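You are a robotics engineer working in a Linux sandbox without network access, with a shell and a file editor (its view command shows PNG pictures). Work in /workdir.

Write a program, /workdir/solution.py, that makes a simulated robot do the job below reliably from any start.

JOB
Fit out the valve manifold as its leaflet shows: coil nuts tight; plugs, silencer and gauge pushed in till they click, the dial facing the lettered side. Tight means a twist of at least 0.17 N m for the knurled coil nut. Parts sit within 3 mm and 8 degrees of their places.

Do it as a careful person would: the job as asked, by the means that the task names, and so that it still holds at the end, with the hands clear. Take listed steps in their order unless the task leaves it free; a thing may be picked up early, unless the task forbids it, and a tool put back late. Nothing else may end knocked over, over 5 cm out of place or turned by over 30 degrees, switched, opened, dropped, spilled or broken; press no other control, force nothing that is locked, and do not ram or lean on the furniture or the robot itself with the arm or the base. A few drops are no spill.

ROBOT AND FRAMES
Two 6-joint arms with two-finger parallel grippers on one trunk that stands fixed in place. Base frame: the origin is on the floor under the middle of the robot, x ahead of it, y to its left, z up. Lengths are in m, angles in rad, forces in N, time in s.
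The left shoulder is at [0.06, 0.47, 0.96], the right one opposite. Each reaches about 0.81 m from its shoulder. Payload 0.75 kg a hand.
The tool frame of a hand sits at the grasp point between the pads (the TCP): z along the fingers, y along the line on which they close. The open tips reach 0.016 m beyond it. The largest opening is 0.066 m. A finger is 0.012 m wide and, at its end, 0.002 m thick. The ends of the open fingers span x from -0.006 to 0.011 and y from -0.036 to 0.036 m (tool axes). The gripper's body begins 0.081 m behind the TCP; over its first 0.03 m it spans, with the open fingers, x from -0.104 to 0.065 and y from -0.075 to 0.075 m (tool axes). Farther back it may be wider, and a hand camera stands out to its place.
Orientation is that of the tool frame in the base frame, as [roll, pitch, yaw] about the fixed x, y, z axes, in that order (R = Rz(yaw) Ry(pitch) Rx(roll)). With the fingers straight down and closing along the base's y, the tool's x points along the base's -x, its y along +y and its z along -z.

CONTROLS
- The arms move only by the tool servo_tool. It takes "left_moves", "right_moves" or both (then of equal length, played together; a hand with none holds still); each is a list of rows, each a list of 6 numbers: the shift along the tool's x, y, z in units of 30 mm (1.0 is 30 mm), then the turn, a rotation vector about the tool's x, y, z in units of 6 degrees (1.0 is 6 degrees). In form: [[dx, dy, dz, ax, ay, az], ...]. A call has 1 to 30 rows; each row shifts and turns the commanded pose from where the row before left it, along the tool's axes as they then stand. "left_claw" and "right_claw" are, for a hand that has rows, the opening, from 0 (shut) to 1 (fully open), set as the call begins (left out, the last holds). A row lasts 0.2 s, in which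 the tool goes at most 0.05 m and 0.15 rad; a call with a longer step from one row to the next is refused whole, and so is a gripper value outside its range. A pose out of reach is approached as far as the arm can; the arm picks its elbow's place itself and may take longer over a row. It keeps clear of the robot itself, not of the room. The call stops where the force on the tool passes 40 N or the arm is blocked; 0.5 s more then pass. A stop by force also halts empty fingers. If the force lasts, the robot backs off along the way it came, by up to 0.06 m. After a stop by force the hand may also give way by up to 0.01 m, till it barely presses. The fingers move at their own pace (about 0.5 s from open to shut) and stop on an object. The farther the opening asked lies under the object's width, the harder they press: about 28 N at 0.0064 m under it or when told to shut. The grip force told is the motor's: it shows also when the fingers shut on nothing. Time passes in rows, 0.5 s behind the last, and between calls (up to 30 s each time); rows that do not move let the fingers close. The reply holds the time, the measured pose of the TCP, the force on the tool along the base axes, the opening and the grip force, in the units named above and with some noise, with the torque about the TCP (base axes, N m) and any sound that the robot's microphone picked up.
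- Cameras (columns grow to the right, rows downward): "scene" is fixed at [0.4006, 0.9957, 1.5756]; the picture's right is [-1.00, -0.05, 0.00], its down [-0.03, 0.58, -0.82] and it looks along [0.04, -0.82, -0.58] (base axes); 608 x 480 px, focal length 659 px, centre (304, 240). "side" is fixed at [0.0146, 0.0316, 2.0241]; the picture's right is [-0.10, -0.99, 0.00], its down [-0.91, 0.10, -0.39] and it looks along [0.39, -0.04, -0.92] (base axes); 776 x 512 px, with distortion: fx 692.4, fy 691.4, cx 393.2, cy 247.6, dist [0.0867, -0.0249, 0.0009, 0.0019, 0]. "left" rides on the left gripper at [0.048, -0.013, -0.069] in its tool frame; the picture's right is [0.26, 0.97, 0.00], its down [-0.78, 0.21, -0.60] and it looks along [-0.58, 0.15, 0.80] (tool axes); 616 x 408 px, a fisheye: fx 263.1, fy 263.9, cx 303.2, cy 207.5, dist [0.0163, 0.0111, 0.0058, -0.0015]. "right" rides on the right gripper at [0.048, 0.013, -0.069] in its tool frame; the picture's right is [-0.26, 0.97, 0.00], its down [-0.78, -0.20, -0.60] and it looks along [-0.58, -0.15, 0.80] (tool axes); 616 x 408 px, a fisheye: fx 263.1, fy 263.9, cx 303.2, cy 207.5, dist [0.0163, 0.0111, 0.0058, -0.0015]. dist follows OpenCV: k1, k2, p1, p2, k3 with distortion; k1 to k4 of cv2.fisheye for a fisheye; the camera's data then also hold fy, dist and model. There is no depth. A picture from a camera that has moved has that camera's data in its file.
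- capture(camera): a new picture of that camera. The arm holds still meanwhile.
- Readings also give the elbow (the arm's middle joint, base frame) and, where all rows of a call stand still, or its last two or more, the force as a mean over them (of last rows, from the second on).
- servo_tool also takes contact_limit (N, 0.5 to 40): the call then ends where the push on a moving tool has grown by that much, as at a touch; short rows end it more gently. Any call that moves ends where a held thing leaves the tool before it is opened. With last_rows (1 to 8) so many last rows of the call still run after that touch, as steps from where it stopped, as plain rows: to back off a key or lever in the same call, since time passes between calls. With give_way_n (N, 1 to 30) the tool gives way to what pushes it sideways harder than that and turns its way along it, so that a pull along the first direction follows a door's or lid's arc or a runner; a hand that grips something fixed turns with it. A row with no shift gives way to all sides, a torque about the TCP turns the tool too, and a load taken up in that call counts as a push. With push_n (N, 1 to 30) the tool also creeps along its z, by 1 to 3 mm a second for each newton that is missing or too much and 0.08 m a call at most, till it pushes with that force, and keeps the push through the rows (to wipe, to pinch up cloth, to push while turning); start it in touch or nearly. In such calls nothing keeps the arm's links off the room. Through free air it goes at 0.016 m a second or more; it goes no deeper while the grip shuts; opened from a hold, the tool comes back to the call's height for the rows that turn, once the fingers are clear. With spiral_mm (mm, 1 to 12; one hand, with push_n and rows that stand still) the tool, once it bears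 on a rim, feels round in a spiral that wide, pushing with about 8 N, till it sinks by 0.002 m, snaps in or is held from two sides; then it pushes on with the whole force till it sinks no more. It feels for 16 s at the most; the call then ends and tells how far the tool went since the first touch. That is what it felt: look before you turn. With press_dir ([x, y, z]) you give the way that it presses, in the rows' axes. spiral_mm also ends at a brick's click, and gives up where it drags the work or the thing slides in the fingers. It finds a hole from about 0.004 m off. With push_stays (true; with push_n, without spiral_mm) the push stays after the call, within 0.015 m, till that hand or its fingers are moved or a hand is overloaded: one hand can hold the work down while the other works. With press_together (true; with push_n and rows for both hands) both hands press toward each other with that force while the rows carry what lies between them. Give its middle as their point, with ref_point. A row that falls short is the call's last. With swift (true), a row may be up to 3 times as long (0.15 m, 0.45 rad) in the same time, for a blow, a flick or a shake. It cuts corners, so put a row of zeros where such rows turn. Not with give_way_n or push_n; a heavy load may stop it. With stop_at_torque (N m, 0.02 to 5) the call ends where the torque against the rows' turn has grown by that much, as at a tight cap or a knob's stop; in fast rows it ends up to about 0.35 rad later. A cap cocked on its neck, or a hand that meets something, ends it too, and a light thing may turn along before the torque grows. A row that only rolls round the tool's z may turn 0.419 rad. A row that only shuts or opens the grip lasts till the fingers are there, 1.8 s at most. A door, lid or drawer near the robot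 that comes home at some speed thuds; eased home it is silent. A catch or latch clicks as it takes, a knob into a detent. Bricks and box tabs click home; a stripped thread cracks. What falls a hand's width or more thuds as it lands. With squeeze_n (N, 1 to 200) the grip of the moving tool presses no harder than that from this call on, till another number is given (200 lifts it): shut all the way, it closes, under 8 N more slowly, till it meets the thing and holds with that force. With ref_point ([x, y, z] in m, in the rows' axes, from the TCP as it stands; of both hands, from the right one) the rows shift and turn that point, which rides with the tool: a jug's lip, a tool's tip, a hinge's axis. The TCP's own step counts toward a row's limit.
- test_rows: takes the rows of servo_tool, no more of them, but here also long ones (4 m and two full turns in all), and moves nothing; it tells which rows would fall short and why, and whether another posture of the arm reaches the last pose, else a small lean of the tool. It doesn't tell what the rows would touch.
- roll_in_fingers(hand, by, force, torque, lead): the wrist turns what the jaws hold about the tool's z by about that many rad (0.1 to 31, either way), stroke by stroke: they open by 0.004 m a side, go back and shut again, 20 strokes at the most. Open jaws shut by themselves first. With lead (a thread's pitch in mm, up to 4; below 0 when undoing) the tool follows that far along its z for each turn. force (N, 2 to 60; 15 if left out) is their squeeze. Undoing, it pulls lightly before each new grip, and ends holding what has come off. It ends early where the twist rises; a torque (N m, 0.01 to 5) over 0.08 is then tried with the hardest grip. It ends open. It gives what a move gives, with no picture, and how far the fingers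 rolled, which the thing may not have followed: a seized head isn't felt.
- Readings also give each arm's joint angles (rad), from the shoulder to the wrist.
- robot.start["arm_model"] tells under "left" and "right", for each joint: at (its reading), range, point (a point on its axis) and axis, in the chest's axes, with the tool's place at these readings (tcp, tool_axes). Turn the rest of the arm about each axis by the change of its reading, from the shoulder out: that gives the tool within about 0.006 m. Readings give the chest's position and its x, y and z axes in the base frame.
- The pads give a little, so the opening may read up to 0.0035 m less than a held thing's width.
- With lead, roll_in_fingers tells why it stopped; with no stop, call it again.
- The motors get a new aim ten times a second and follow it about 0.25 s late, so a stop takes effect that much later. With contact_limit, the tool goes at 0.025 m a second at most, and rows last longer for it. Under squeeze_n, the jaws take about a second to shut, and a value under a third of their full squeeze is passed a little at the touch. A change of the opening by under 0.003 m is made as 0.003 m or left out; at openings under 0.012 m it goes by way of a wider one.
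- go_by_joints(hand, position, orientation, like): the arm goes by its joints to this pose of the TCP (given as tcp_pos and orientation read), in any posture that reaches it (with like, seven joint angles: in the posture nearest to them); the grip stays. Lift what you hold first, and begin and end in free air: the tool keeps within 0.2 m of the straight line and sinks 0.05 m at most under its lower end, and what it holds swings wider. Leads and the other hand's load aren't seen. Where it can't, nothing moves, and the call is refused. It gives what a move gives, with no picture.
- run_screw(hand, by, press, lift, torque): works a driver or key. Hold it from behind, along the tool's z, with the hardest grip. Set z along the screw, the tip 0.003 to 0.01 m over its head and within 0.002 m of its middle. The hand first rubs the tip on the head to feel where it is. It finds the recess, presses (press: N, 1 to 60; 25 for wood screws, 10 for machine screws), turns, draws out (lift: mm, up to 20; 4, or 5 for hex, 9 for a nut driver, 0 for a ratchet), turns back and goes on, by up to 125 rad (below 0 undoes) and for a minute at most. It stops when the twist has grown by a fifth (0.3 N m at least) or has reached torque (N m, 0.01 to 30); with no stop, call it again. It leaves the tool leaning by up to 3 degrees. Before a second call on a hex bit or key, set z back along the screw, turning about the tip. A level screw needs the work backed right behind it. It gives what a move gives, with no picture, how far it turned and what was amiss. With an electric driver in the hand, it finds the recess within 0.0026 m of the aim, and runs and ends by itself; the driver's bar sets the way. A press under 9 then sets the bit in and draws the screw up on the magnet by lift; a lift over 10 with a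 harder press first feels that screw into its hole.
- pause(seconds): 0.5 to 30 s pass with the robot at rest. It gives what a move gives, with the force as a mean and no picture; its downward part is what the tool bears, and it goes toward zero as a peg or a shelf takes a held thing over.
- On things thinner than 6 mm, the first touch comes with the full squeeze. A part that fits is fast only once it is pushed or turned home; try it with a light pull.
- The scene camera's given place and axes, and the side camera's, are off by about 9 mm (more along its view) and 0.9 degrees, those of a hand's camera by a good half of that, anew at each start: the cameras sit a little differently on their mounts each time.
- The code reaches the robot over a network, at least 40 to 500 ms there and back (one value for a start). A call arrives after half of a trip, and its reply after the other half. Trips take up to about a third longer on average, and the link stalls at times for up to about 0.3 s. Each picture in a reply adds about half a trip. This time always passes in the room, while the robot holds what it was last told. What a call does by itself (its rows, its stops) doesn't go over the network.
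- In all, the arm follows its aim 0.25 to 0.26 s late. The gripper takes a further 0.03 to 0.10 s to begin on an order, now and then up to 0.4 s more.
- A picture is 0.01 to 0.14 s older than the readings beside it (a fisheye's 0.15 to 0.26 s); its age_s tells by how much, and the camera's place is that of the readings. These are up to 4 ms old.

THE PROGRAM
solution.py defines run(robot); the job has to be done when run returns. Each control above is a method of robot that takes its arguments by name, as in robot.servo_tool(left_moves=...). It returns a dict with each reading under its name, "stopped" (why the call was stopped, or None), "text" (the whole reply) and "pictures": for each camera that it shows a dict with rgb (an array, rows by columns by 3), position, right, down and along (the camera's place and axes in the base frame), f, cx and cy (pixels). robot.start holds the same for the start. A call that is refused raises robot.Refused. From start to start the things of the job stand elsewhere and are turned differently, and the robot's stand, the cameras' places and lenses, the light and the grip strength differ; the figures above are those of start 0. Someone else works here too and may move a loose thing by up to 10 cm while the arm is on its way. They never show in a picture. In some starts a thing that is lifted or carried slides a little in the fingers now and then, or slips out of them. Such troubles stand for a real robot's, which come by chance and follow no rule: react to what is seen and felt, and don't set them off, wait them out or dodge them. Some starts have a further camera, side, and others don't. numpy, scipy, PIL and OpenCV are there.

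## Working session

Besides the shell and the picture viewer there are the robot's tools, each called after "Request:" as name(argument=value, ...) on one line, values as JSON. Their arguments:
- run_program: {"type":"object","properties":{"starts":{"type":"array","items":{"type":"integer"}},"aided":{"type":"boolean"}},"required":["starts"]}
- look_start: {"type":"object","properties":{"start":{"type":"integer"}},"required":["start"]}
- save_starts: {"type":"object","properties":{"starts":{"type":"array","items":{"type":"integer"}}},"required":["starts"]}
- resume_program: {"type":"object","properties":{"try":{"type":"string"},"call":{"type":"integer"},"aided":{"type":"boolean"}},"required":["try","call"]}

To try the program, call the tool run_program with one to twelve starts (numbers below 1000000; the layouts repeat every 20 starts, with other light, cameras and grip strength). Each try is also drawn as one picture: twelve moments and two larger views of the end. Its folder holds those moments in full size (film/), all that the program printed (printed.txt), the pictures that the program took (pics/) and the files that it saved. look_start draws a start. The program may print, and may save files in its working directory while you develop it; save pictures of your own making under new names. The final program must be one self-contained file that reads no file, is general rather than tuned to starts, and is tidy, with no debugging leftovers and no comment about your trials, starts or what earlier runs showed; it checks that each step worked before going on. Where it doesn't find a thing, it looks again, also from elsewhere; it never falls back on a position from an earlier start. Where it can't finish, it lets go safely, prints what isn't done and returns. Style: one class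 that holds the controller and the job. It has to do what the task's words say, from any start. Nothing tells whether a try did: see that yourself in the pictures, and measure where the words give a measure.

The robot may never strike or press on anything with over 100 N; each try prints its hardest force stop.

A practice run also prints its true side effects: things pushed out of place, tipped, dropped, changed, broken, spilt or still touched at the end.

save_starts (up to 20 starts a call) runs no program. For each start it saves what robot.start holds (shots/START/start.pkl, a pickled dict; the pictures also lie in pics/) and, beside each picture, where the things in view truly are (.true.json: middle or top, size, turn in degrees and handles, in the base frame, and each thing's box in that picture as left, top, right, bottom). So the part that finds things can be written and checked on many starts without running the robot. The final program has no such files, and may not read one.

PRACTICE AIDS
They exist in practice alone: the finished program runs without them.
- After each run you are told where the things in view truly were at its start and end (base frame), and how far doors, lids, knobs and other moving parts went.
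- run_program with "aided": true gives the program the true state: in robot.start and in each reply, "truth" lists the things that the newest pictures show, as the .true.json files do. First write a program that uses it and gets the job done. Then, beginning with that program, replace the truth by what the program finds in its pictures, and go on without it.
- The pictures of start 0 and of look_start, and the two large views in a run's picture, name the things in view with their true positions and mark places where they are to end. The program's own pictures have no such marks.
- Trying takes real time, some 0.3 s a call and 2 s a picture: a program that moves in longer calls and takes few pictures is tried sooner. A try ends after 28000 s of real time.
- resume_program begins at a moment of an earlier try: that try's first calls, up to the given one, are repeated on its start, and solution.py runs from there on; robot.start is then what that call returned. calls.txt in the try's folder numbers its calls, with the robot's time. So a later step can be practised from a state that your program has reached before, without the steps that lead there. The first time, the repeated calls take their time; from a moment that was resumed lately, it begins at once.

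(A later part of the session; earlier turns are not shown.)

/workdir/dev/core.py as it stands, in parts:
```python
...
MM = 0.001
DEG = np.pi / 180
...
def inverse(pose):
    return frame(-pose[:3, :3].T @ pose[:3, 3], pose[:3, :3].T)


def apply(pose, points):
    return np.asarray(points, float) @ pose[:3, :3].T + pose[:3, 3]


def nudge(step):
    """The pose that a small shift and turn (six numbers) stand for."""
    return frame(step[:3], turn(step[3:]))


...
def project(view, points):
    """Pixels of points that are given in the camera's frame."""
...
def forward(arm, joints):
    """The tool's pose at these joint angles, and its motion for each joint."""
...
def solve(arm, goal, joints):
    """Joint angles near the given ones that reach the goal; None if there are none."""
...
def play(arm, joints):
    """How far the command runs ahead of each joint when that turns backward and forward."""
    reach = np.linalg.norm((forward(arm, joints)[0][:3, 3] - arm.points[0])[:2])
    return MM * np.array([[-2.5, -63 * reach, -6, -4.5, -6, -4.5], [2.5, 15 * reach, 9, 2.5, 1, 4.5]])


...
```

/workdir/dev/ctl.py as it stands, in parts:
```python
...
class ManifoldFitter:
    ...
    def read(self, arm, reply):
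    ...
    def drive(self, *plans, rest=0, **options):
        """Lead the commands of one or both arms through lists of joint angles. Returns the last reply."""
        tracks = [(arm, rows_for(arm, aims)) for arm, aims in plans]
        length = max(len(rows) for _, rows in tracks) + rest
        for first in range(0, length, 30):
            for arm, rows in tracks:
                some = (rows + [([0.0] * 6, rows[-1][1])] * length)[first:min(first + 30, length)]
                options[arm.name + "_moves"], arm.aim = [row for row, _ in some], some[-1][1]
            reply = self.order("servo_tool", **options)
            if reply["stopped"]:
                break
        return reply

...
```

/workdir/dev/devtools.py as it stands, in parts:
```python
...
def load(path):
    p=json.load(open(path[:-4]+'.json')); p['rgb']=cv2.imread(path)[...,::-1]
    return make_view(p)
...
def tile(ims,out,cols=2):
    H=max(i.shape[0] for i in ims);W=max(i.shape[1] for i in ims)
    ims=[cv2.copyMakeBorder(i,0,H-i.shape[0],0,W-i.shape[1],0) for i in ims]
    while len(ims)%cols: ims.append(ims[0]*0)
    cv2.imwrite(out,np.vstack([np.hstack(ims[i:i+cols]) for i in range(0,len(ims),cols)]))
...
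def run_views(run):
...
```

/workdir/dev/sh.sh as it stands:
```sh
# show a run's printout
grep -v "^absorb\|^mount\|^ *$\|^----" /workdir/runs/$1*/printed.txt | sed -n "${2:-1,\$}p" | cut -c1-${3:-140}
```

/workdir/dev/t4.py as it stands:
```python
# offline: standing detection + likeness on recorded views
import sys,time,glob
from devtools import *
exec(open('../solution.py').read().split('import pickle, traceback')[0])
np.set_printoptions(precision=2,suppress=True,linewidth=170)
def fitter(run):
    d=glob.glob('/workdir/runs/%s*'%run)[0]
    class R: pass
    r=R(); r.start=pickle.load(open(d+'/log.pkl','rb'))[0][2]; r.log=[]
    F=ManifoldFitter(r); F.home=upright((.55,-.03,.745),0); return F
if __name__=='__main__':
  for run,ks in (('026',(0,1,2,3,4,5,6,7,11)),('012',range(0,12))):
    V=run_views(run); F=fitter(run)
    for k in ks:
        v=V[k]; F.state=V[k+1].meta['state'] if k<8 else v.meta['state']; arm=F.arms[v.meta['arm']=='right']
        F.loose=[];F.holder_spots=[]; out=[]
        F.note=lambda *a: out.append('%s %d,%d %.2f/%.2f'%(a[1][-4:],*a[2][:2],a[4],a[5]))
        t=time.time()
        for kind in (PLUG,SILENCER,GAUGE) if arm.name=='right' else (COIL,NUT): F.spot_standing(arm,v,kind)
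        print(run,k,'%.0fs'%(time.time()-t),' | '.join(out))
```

```bash
cd /workdir/dev; python3 - <<'EOF'
import pickle,glob,numpy as np
for r in sorted(glob.glob('/workdir/runs/0[12]*')):
    try: L=pickle.load(open(r+'/log.pkl','rb'))
    except Exception: continue
    for i,(n,kw,o) in enumerate(L):
        if 'push_n' in kw and 'right_moves' in kw:
            p=L[i-1][2]
            print(r[-12:-7],i,'t %.0f'%(o['time']-p['time']),kw['push_n'],kw.get('spiral_mm'),len(kw['right_moves']),'dz %.1f'%(1000*(o['right_tcp_pos'][2]-p['right_tcp_pos'][2])),'w %.1f'%(o['right_gripper_width']*1000),np.round(o['right_wrist_force']),(o['stopped'] or '')[30:62],np.round(np.array(o.get('the right tool went since the first touch',[0]))*1000,1),o.get('heard'))
EOF
```

```text
s/023 15 t 3 5 None 8 dz -0.3 w 12.4 [-2. -3.  8.]  [0] None
s/023 16 t 2 12 None 8 dz -0.2 w 12.4 [-3. -3. 12.]  [0] None
s/023 17 t 3 20 None 8 dz -0.7 w 12.4 [ 1.  2. 23.]  [0] None
s/023 18 t 3 28 None 8 dz -0.3 w 12.4 [-2. -3. 32.]  [0] None
s/023 35 t 2 5 None 8 dz -0.3 w 12.4 [-2. -2.  8.]  [0] None
s/023 36 t 3 12 None 8 dz -0.4 w 12.4 [-3. -3. 12.]  [0] None
s/023 37 t 3 20 None 8 dz -0.6 w 12.4 [ 1.  0. 21.]  [0] None
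s/023 38 t 3 28 None 8 dz -0.3 w 12.4 [-3. -4. 31.]  [0] None
s/023 55 t 3 5 None 8 dz -8.1 w 15.4 [0. 2. 9.]  [0] None
s/023 56 t 3 12 None 8 dz -1.2 w 15.4 [-4. -4. 13.]  [0] snap
s/023 57 t 3 20 None 8 dz -0.1 w 15.4 [-3. -1. 24.]  [0] None
s/023 58 t 3 28 None 8 dz -0.1 w 15.4 [-5. -6. 32.]  [0] None
s/023 75 t 2 5 None 8 dz 0.1 w 38.3 [3. 8. 8.]  [0] None
s/023 76 t 3 12 None 8 dz -0.9 w 38.3 [-5. -9. 10.]  [0] snap
s/023 77 t 3 20 None 8 dz -8.8 w 35.9 [-3. -4. 16.]  [0] None
s/023 78 t 3 28 None 8 dz -20.2 w 31.6 [ -9. -19.  18.]  [0] None
s/024 15 t 5 14 3 3 dz -11.2 w 12.7 [1. 2. 4.]  it sank and bears again, or is  [ 0.   0.2 -9. ] None
s/024 33 t 7 14 3 3 dz -13.9 w 12.7 [0. 0. 4.]  it sank and bears again, or is  [ 1.  -1.  -9.7] None
s/024 51 t 8 14 3 3 dz -11.4 w 15.4 [3. 3. 2.]  it sank and bears again, or is  [ 0.4  0.  -1.1] snap
s/024 69 t 10 14 3 3 dz -12.0 w 38.6 [ -7. -15.  -3.]  it sank and bears again, or is  [-0.1  1.3 -2.5] snap
s/025 14 t 6 18 3 3 dz -10.9 w 12.4 [-3. -3.  3.]  it sank and bears again, or is  [ 0.3  0.6 -9.4] None
s/025 15 t 8 24 3 3 dz -2.0 w 12.4 [-1. -1.  1.]  it sank and bears again, or is  [-0.6 -1.  -1.2] snap
s/025 31 t 6 24 3 3 dz -14.7 w 12.7 [-2. -1.  2.]  it sank and bears again, or is  [  0.7   0.8 -10.3] snap
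s/025 47 t 4 22 3 3 dz -12.3 w 15.4 [-2. -2.  2.]  it sank and bears again, or is  [ -0.3  -0.8 -10.7] snap
s/025 63 t 10 22 3 3 dz -10.4 w 38.6 [-1. -3.  0.]  it sank and bears again, or is  [-0.1  0.1 -1.7] snap
/029_ 362 t 9 12 3 3 dz -16.7 w 12.2 [-3. -3.  2.]  it sank and bears again, or is  [ -2.1  -1.2 -10.1] None
/029_ 363 t 18 24 2 3 dz -0.4 w 12.2 [-7. -8.  8.]  [ 0.  -0.2 -0.3] None
/029_ 364 t 17 30 2 3 dz -0.1 w 12.2 [ -8. -10.   8.]  [ 0.1 -0.1 -0.1] None
/029_ 380 t 8 12 3 3 dz -16.4 w 12.9 [-1. -2.  4.]  it sank and bears again, or is  [ -2.5  -3.4 -10. ] None
/029_ 381 t 18 24 2 3 dz -0.9 w 12.9 [ 2.  3. 10.]  [-0.2 -0.2 -0.5] None
/029_ 382 t 17 30 2 3 dz -0.3 w 12.9 [-7. -4. 12.]  [ 0.  -0.1 -0.3] None
/029_ 408 t 10 12 3 3 dz -5.0 w 17.4 [4. 5. 6.]  it sank and bears again, or is  [ 1.7  1.3 -4.9] None
/029_ 415 t 19 12 3 3 dz -7.5 w 17.4 [-4. -8.  8.]  [ 0.9  1.3 -1.1] None
/029_ 428 t 4 12 3 3 dz -11.7 w 17.4 [-1. -1.  5.]  it sank and bears again, or is  [-0.5  0.3 -9.6] snap
/029_ 445 t 9 12 3 3 dz -15.4 w 38.9 [ 0.  0. -0.]  it sank and bears again, or is  [ -2.9  -4.5 -11.6] snap
/029_ 476 t 11 17 2 3 dz -5.9 w 35.5 [-13. -19.  -4.]  it sank and bears again, or is  [ 1.3  0.6 -5.6] None
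/029_ 477 t 11 23 2 3 dz -21.3 w 30.7 [-2. -3.  2.]  it sank and bears again, or is  [  5.4   1.9 -21.1] None
```

```bash
cd /workdir/dev; sh sh.sh 029 '1,$' 400 | sed 's/ stops so far.*N$//' | awk '/CHECKPOINT gauge/{f=1} f{print} /#541/{exit}' | cut -c1-110
```

```text
CHECKPOINT gaugeinportP call 481 clock 1952
slide miss [-127.08  -34.72    0.56    0.      0.     21.94]
 #482[1197] l servo 2 claw=0.36 p [ 360.2  421.5 1001.1] F [2 1 1] w 23.7 g 0 Tz -0.03 
 #483[1202] l servo 20  p [351.4  64.3 889.1] F [-6  8  2] w 23.7 g 0 Tz 0.13 
fit149 manifold sup 0.81  535 [424.52 -62.46 745.76] [-0.04 -0.88  2.55]
 #485[1204] l servo 5  p [351.8  63.7 889.1] F [-4  7  2] w 23.7 g 0 Tz 0.11 
fit150 manifold sup 0.81  530 [425.09 -62.4  745.41] [-0.06 -0.91  2.57]
 #487[1206] l servo 5  p [352.   63.1 889.2] F [-3  7  2] w 23.7 g 0 Tz 0.13 
fit151 manifold sup 0.81  530 [425.27 -62.29 745.24] [-0.03 -0.97  2.62]
 #489[1208] l servo 5  p [352.1  62.8 889.2] F [-3  5  3] w 23.7 g 0 Tz 0.10 
fit152 manifold sup 0.81  531 [424.96 -62.06 744.97] [ 0.05 -0.92  2.53]
putting the manifold back: the left hand can't get to the manifold
 #491[1211] r servo 2 claw=0.95 p [395.5   5.1 867.6] F [ 4  7 -1] w 62.9 g 0 Tz 0.00 
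 #492[1212] r servo 5  p [396.3   6.2 914.9] F [-12 -18  -3] w 62.9 g 0 Tz 0.02 
slide miss [-127.53  -33.75   -0.81    0.      0.     29.32]
 #493[1214] l servo 2 claw=0.36 p [352.5  62.5 889.1] F [-2  3  2] w 23.7 g 0 Tz 0.08 
 #494[1216] l servo 5  p [361.1  33.7 851.2] F [-3  5 24] w 23.7 g 0 Tz 0.28 
fit153 manifold sup 0.82  522 [424.7  -60.7  745.39] [ 0.11 -0.85  2.58]
 #496[1219] l servo 9  p [355.1  33.8 837.6] F [-6  6 36] w 23.7 g 0 Tz 0.25 
fit154 manifold sup 0.83  422 [425.35 -60.51 746.24] [ 0.16 -1.83  2.59]
slide miss [-127.75  -33.33   -1.12    0.      0.     31.48]
 #498[1222] r servo 2 claw=0.36 p [397.4  -5.  873. ] F [ -9 -13  -2] w 32.9 g 0 Tz 0.03 stopped in row 1 (rig
 #499[1227] r servo 26  p [ 357.4 -172.5  834.5] F [-2  3  2] w 32.9 g 0 Tz -0.22 
fit155 manifold sup 0.89  340 [422.51 -60.78 743.66] [-0.28 -0.6   3.09]
slide miss [-127.72  -33.15   -1.05    0.      0.     31.88]
 #501[1231] l servo 8  p [367.   26.7 787.3] F [-5  7  6] w 23.7 g 0 Tz 0.15 
 #502[1234] r servo 8  p [ 369.2 -161.8  777.6] F [-4 -4  4] w 32.9 g 0 Tz -0.03 
 #503[1236] l servo 6  p [371.3  26.9 787.4] F [-14   8   5] w 24.8 g 4 Tz -0.36 
 #503[1236] r servo 6  p [ 377.5 -160.4  781.7] F [-5 -3  3] w 32.9 g 0 Tz -0.08 
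   miss [ 0. -0.  0.] pull [ 9.18  2.45 -0.  ] dz -0.01
   miss [-0.    0.   -1.61] pull [ 9.54  2.81 -0.97] dz -4.11
 #504[1238] l servo 6  p [391.3  30.  786.2] F [-16   6   6] w 25.2 g 4 Tz -0.13 
 #504[1238] r servo 6  p [ 394.  -148.6  778.2] F [-18  -7  10] w 34.0 g 5 Tz 0.31 
   miss [1.73 2.91 0.  ] pull [9.22 3.43 0.35] dz 1.16
   miss [ 4.22 -5.9   0.  ] pull [10.71  1.1  -0.62] dz -0.59
 #505[1240] l servo 6  p [413.1  35.6 788. ] F [-17   4   6] w 25.2 g 5 Tz -0.10 
 #505[1240] r servo 6  p [ 415.  -147.3  776. ] F [-18  -6  10] w 34.0 g 5 Tz 0.11 
   miss [1.66 3.19 0.  ] pull [9.2  4.52 0.75] dz -0.7
   miss [ 3.94 -1.3   0.  ] pull [12.43  1.5  -1.2 ] dz 1.57
 #506[1242] l servo 6  p [435.2  42.3 788.6] F [-18   9   7] w 25.2 g 4 Tz -0.36 
 #506[1242] r servo 6  p [ 433.4 -140.3  774.9] F [-20  -6  11] w 34.4 g 5 Tz 0.08 
   miss [1.3  2.44 0.  ] pull [9.22 5.32 1.03] dz -1.24
   miss [ 6.26 -2.31  0.18] pull [14.75  1.81 -2.05] dz 2.68
 #507[1244] l servo 6  p [450.5  46.8 788.5] F [ 2 -4  0] w 23.7 g 1 Tz 0.06 stopped in row 6 (right hand): th
 #507[1244] r servo 6  p [ 445.4 -137.5  773.9] F [-2 -2  1] w 31.8 g 8 Tz 0.04 stopped in row 6 (right hand):
 #508[1246] l servo 3  p [450.4  46.8 788.5] F [ 3 -5 -2] w 23.7 g 1 Tz 0.10 
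 #508[1246] r servo 3  p [ 444.7 -137.8  773.5] F [-2  0 -1] w 32.9 g 0 Tz -0.19 
 #509[1248] l servo 2 claw=0.36 p [450.3  46.7 788.6] F [ 3 -5 -2] w 23.7 g 0 Tz 0.04 
 #510[1249] l servo 2  p [433.6  62.5 824.3] F [ 6 -9 -6] w 23.7 g 0 Tz -0.09 
 #511[1251] r servo 2 claw=0.36 p [ 443.1 -139.5  772.4] F [-5 -5  1] w 25.5 g 7 Tz 0.05 
 #512[1253] r servo 25  p [ 441.5 -140.   778.7] F [ 0 -1  0] w 23.7 g 1 Tz 0.09 stopped in row 3 (right hand)
putting the manifold back: the right arm was stopped: stopped in row 3 (right hand): the held thing left the t
 #513[1255] l servo 2 claw=0.60 p [432.4  63.1 824.6] F [ 0 -1  0] w 39.6 g 0 Tz 0.04 
 #514[1257] l servo 5  p [430.8  63.6 861.1] F [-1  1 -7] w 39.6 g 0 Tz -0.04 
 #515[1258] r servo 2 claw=0.60 p [ 441.4 -140.1  778.6] F [ 0 -1  0] w 39.6 g 0 Tz 0.13 
 #516[1264] r servo 28  p [ 440.2 -138.3  794.4] F [ 1 -2 -4] w 39.6 g 0 Tz 0.07 
slide miss [-54.42 -12.42  -1.05   0.     0.    31.88]
 #517[1266] l servo 2 claw=0.36 p [432.8  62.9 865.6] F [ 3 -4 -4] w 23.7 g 0 Tz 0.08 
 #518[1268] l servo 7  p [422.4  67.1 813.3] F [ 1 -2  4] w 23.7 g 0 Tz 0.08 
fit156 manifold sup 0.57  246 [494.99 -51.27 748.21] [-0.33 -1.93 -1.72]
slide miss [-57.73 -23.55  -0.82   0.     0.   -39.79]
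 #520[1271] r servo 2 claw=0.36 p [ 440.9 -138.7  796. ] F [-3 -2 -5] w 22.9 g 4 Tz 0.05 
 #521[1274] r servo 10  p [ 419.9 -163.3  810.7] F [2 0 3] w 24.4 g 0 Tz 0.15 
fit157 manifold sup 0.92  264 [495.27 -51.63 744.88] [-0.62 -0.4  -2.7 ]
slide miss [-58.18 -23.22  -0.67   0.     0.   -44.95]
 #523[1277] l servo 6  p [440.3  45.6 780.9] F [-7  8  4] w 23.7 g 0 Tz 0.07 
 #524[1279] r servo 6  p [ 433.2 -142.1  780. ] F [-5 -6  4] w 24.4 g 0 Tz -0.02 
 #525[1281] l servo 6  p [452.   51.7 781.9] F [-9  6  5] w 24.4 g 2 Tz -0.04 
 #525[1281] r servo 6  p [ 440.6 -138.4  784.8] F [-5 -3  6] w 25.2 g 1 Tz 0.04 
   miss [0. 0. 0.] pull [8.8  3.58 0.  ] dz -0.7
   miss [ 0.   0.  -2.3] pull [ 9.33  4.05 -1.21] dz -4.8
 #526[1283] l servo 6  p [455.5  53.4 779.1] F [ 6 -6 -2] w 23.7 g 0 Tz 0.05 stopped in row 5 (right hand): th
 #526[1283] r servo 6  p [ 445.9 -137.8  772.8] F [ 8  5 -2] w 14.4 g 1 Tz 0.00 stopped in row 5 (right hand):
 #527[1285] l servo 3  p [454.2  52.1 779.2] F [ 7 -5 -5] w 23.7 g 0 Tz -0.01 
 #527[1285] r servo 3  p [ 444.5 -137.4  772.5] F [ 6  3 -6] w 24.4 g 0 Tz -0.02 
 #528[1286] l servo 2 claw=0.36 p [454.1  52.1 779.3] F [ 6 -5 -4] w 23.7 g 0 Tz -0.02 
 #529[1287] l servo 2  p [436.4  67.3 817.3] F [ 7 -8 -5] w 23.7 g 0 Tz 0.02 
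 #530[1288] r servo 2 claw=0.36 p [ 444.2 -137.5  773.1] F [ 4  3 -6] w 24.4 g 0 Tz -0.01 
 #531[1290] r servo 2  p [ 427.4 -151.6  813.5] F [ 6  6 -6] w 24.4 g 0 Tz 0.06 
 #532[1291] l servo 2 claw=0.36 p [435.   68.6 817.7] F [ 6 -6 -6] w 23.7 g 0 Tz -0.02 
fit158 manifold sup 0.87  286 [506.49 -48.65 745.63] [ 0.14  0.16 -3.75]
slide miss [-46.08 -20.74  -0.47   0.     0.   -72.54]
 #534[1293] r servo 2 claw=0.36 p [ 426.1 -152.7  813.4] F [ 6  6 -5] w 24.4 g 0 Tz 0.00 
fit159 manifold sup 0.87  258 [504.87 -47.79 744.53] [-0.55 -0.36 -3.69]
slide miss [-46.97 -20.02  -0.53   0.     0.   -71.91]
 #536[1296] l servo 6  p [457.3  47.4 788. ] F [-7  8  5] w 23.7 g 0 Tz 0.01 
 #537[1298] r servo 6  p [ 441.  -136.3  788.9] F [-5 -5  5] w 24.4 g 0 Tz -0.12 
 #538[1301] l servo 6  p [463.7  51.5 788.7] F [-12   4   2] w 24.4 g 3 Tz -0.05 
 #538[1301] r servo 6  p [ 447.6 -133.4  793.7] F [-8 -8  2] w 24.4 g 0 Tz 0.08 
   miss [-0.  0.  0.] pull [8.72 3.78 0.  ] dz -0.4
   miss [ 0.    0.   -2.29] pull [ 9.24  4.24 -1.16] dz -4.79
 #539[1303] l servo 6  p [476.3  58.  788.3] F [-3  2  0] w 23.7 g 0 Tz -0.06 stopped in row 6 (right hand): t
 #539[1303] r servo 6  p [ 459.4 -127.9  785.8] F [-1 -2  2] w 24.8 g 6 Tz -0.03 stopped in row 6 (right hand)
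 #540[1305] l servo 3  p [476.3  58.4 788.3] F [-4  3  0] w 23.7 g 0 Tz 0.06 stopped in row 3 (right hand): th
 #540[1305] r servo 3  p [ 459.3 -128.5  785.5] F [3 1 1] w 24.4 g 1 Tz 0.02 stopped in row 3 (right hand): th
 #541[1306] l servo 2 claw=0.36 p [475.8  57.6 788.4] F [-2  1  0] w 23.7 g 0 Tz 0.00 
```

```bash
cd /workdir/runs; ls 029_start31 | grep -v "^fit" | head -30; ls 029_start31/film | head -20; grep -il "side effect" */* 2>/dev/null | head; cat /workdir/notes* 2>/dev/null | head -30; ls /workdir
```

```text
calls.txt
ck_L.pkl
ck_R.pkl
ck_a.pkl
ck_coil1.pkl
ck_coil2.pkl
ck_coil3.pkl
ck_coilnut1.pkl
ck_coilnut2.pkl
ck_coilnut3.pkl
ck_gaugeinportP.pkl
ck_pluginportA.pkl
ck_pluginportB.pkl
ck_silencerinportR.pkl
film
film.png
log.pkl
pics
printed.txt
solution.py
views.pkl
00_0s.png
01_56s.png
02_94s.png
03_158s.png
04_229s.png
05_326s.png
06_451s.png
07_630s.png
08_826s.png
09_1042s.png
10_1219s.png
11_1368s.png
dev
pics
runs
shots
show_starts.py
solution.py
start0
```

```bash
cd /workdir/dev; cat > t5.py <<'EOF'
from t4 import *
run='029'
F=fitter(run); L=pickle.load(open(glob.glob('/workdir/runs/%s*'%run)[0]+'/log.pkl','rb'))
# integrate the commanded pose from the rows
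for arm in F.arms:
    cmd=None; out=[]
    F.read(arm,L[0][2]); cmd=forward(arm,arm.joints)[0]; aim=arm.joints.copy()
    for i,(n,kw,o) in enumerate(L[1:],1):
        if n!='servo_tool': continue
        q0=arm.joints.copy(); F.read(arm,o)
        if arm.name+'_moves' not in kw: continue
        for r in kw[arm.name+'_moves']:
            cmd=cmd@nudge(np.array(r)*np.repeat([30*MM,6*DEG],3))
        if o['stopped'] or 'push_n' in kw: cmd=forward(arm,arm.joints)[0]
        a=solve(arm,cmd,arm.joints)
        if a is None: continue
        if arm.name=='right' and 349<=i<=398:
            lo,hi=play(arm,arm.joints)
            print(i,np.round(arm.joints[:3],2),'dq',np.round((arm.joints-q0)[:5]*1000).astype(int),'slack',np.round((a-arm.joints)[:5]*1000).astype(int),'lo %.0f hi %.0f'%(lo[1]*1000,hi[1]*1000))
EOF
python3 t5.py
```

```text
349 [0.43 0.19 1.78] dq [-109 -221 -142 -900  170] slack [-13 -24  -4  -9  -7] lo -28 hi 7
351 [0.51 0.78 1.19] dq [  88  590 -596  -12  321] slack [ -7   6  17  -4 -14] lo -33 hi 8
353 [0.52 0.82 1.2 ] dq [  2  48  15   5 -63] slack [ -7   6  15  -5 -12] lo -33 hi 8
355 [0.52 0.83 1.2 ] dq [ 0  4  3  0 -7] slack [-7  2 13 -5 -5] lo -33 hi 8
356 [0.52 0.76 1.18] dq [  2 -66 -29  -2  91] slack [ -8 -37   3  -2   2] lo -33 hi 8
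357 [0.91 0.76 1.05] dq [ 391   -5 -130    0  141] slack [ -5  -2  29   3 -16] lo -34 hi 8
359 [0.91 0.8  1.07] dq [ -3  41  22   0 -49] slack [-11  -3  21   4  -8] lo -34 hi 8
361 [0.9  0.81 1.05] dq [ -1  11 -15   2   7] slack [-10   0   7   3   1] lo -34 hi 8
362 [0.91 0.82 1.09] dq [  2  10  39  -3 -62] slack [0 0 0 0 0] lo -34 hi 8
363 [0.9  0.79 1.15] dq [ -1 -30  60   3 -69] slack [0 0 0 0 0] lo -34 hi 8
364 [0.9  0.79 1.14] dq [-1  4 -7  2  8] slack [0 0 0 0 0] lo -34 hi 8
365 [0.91 0.85 1.04] dq [   1   56 -108   -3  117] slack [  0 -24  12   1  -1] lo -34 hi 8
366 [0.9  0.85 1.04] dq [-1  0 -1  2  1] slack [  1 -24  12  -1  -2] lo -34 hi 8
367 [0.9  0.82 0.97] dq [  0 -29 -62  -6 119] slack [  0 -60   1   4  -4] lo -34 hi 8
369 [0.37 0.65 1.4 ] dq [-533 -165  430    1 -338] slack [ -2 -22  27   9 -15] lo -31 hi 7
371 [0.37 0.71 1.42] dq [  2  53  14  -1 -69] slack [  3 -19  26   7 -16] lo -31 hi 7
373 [0.37 0.71 1.42] dq [ 0  0  1  0 -2] slack [  3 -20  25   7 -15] lo -31 hi 7
374 [0.38 0.64 1.39] dq [  1 -72 -34   1 107] slack [  1 -64  18   5 -12] lo -31 hi 7
375 [0.85 0.63 1.25] dq [ 478   -3 -140    1  149] slack [  4 -19  16   2 -18] lo -32 hi 8
377 [0.85 0.68 1.29] dq [ -3  42  40   2 -84] slack [  1 -16  11   4  -6] lo -32 hi 8
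379 [0.85 0.68 1.28] dq [  3   9 -10  -1   9] slack [  3 -18   4   5 -10] lo -32 hi 8
380 [0.85 0.69 1.33] dq [ -3   1  57   6 -86] slack [0 0 0 0 0] lo -32 hi 8
381 [0.85 0.66 1.38] dq [ -1 -22  44   3 -58] slack [0 0 0 0 0] lo -32 hi 8
382 [0.85 0.67 1.38] dq [ 0  2 -2  0  2] slack [0 0 0 0 0] lo -32 hi 8
383 [0.85 0.71 1.29] dq [  2  45 -88  -7 106] slack [  1 -18  -1  -2  14] lo -32 hi 8
384 [0.85 0.71 1.29] dq [ 0  1 -2  0  3] slack [  1 -18   1  -2  11] lo -32 hi 8
385 [0.85 0.67 1.24] dq [ -3 -41 -44  -5 121] slack [  4 -55 -11   3   5] lo -32 hi 8
387 [0.32 0.9  0.9 ] dq [-525  224 -343    2   80] slack [  1 -41  55  10 -34] lo -35 hi 8
389 [0.33 0.96 0.95] dq [   4   60   55    0 -115] slack [  4 -35  44  10 -24] lo -35 hi 8
391 [0.33 0.96 0.96] dq [ 0  0  2 -2 -4] slack [  4 -35  42  12 -20] lo -35 hi 8
392 [0.33 0.9  0.93] dq [  1 -53 -21   1  89] slack [  2 -77  25  11 -12] lo -35 hi 8
393 [0.33 0.88 0.92] dq [  2 -27 -13   1  23] slack [  3 -24  24  10 -14] lo -35 hi 8
395 [0.33 0.96 0.93] dq [  0  82  12   0 -78] slack [  3 -31  38   6 -25] lo -35 hi 8
397 [0.33 0.96 0.94] dq [ 0  1  5 -2 -6] slack [  3 -33  33   8 -19] lo -35 hi 8
398 [0.33 0.91 0.9 ] dq [ -1 -52 -38   2  91] slack [  2 -79  30   6 -12] lo -35 hi 8
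```

```bash
cd /workdir/dev; cat > t5.py <<'EOF'
from t4 import *
run='029'
F=fitter(run); L=pickle.load(open(glob.glob('/workdir/runs/%s*'%run)[0]+'/log.pkl','rb'))
arm=F.arms[1]
for i in (353,371,387,389,393,395,434):
    n,kw,o=L[i]; j=i-1
    F.read(arm,L[j][2]); P0=forward(arm,arm.joints)[0]; q0=arm.joints; F.read(arm,o); P1=forward(arm,arm.joints)[0]
    c=P0.copy(); out=[]
    for r in kw['right_moves']:
        c=c@nudge(np.array(r)*np.repeat([30*MM,6*DEG],3)); out.append((solve(arm,c,q0)-q0)[[1,2,4]]*1000)
    print(i,'cmd',(c-P0)[:3,3]*1000,'act',(P1-P0)[:3,3]*1000,'dq act',((arm.joints-q0)[[1,2,4]]*1000).round(), 't',round(o['time']-L[j][2]['time'],1))
    if i in (389,395): print(np.round(out).T)
EOF
python3 t5.py
```

```text
Traceback (most recent call last):
  File "/workdir/dev/t5.py", line 7, in <module>
    F.read(arm,L[j][2]); P0=forward(arm,arm.joints)[0]; q0=arm.joints; F.read(arm,o); P1=forward(arm,arm.joints)[0]
    ~~~~~~^^^^^^^^^^^^^
  File "<string>", line 707, in read
KeyError: 'right_orientation'
```

```bash
cd /workdir/dev; sed -i 's/j=i-1$/j=max(k for k in range(i) if "right_orientation" in L[k][2])/' t5.py; python3 t5.py
```

```text
353 cmd [ -0.53   1.53 -28.68] act [ -0.7   1.7 -29.4] dq act [ 48.  15. -63.] t 3.3
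371 cmd [ -0.63   3.15 -30.54] act [  0.3   1.3 -29.8] dq act [ 53.  14. -69.] t 3.4
387 cmd [ 190.06 -206.    -45.3 ] act [ 196.2 -200.3  -23. ] dq act [ 224. -343.   80.] t 7.0
389 cmd [ -2.79   2.5  -49.13] act [ -2.3   1.8 -49.8] dq act [  60.   55. -115.] t 3.8
[[  17.   18.   24.   30.   36.   42.   48.   55.   62.   62.]
 [  12.   23.   28.   33.   37.   40.   44.   47.   50.   50.]
 [ -19.  -37.  -48.  -58.  -68.  -78.  -88.  -98. -107. -107.]]
393 cmd [ -4.38   0.52 -10.42] act [ 2.   2.  18.8] dq act [-27. -13.  23.] t 2.9
395 cmd [ -0.09  -1.42 -48.97] act [  0.1   0.3 -49.5] dq act [ 82.  12. -78.] t 4.1
[[ 10.  20.  30.  35.  41.  47.  53.  60.  66.  73.  73.]
 [ -4.  -9. -14.   6.  10.  15.  18.  22.  25.  28.  28.]
 [-10. -15. -19. -30. -40. -50. -60. -70. -80. -89. -89.]]
434 cmd [ -6.94  -1.44 -69.13] act [  0.3  -0.9 -50.7] dq act [  39.   93. -125.] t 4.1
```

```bash
cd /workdir/dev; python3 - <<'EOF'
from devtools import *
V=run_views('029'); ims=[]
for v in V:
    if v.meta['i'] in (433,448,452,469,471,481):
        g=np.array([.394,.002,.828]) if v.meta['i']>440 else np.array([.591,-.21,.795])
        c=project(v,apply(inverse(v.pose),g)); r=70
        im=cv2.getRectSubPix(v.rgb[...,::-1].copy(),(2*r,2*r),tuple(map(float,c)))
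        im=cv2.rotate(cv2.resize(np.clip(im*1.2,0,255).astype(np.uint8),None,fx=2.5,fy=2.5,interpolation=cv2.INTER_CUBIC),cv2.ROTATE_180)
        cv2.putText(im,str(v.meta['i']),(5,20),0,0.7,(0,255,0),2); ims.append(im)
tile(ims,'/tmp/g.png',3)
EOF
```

```text
(no output)
```

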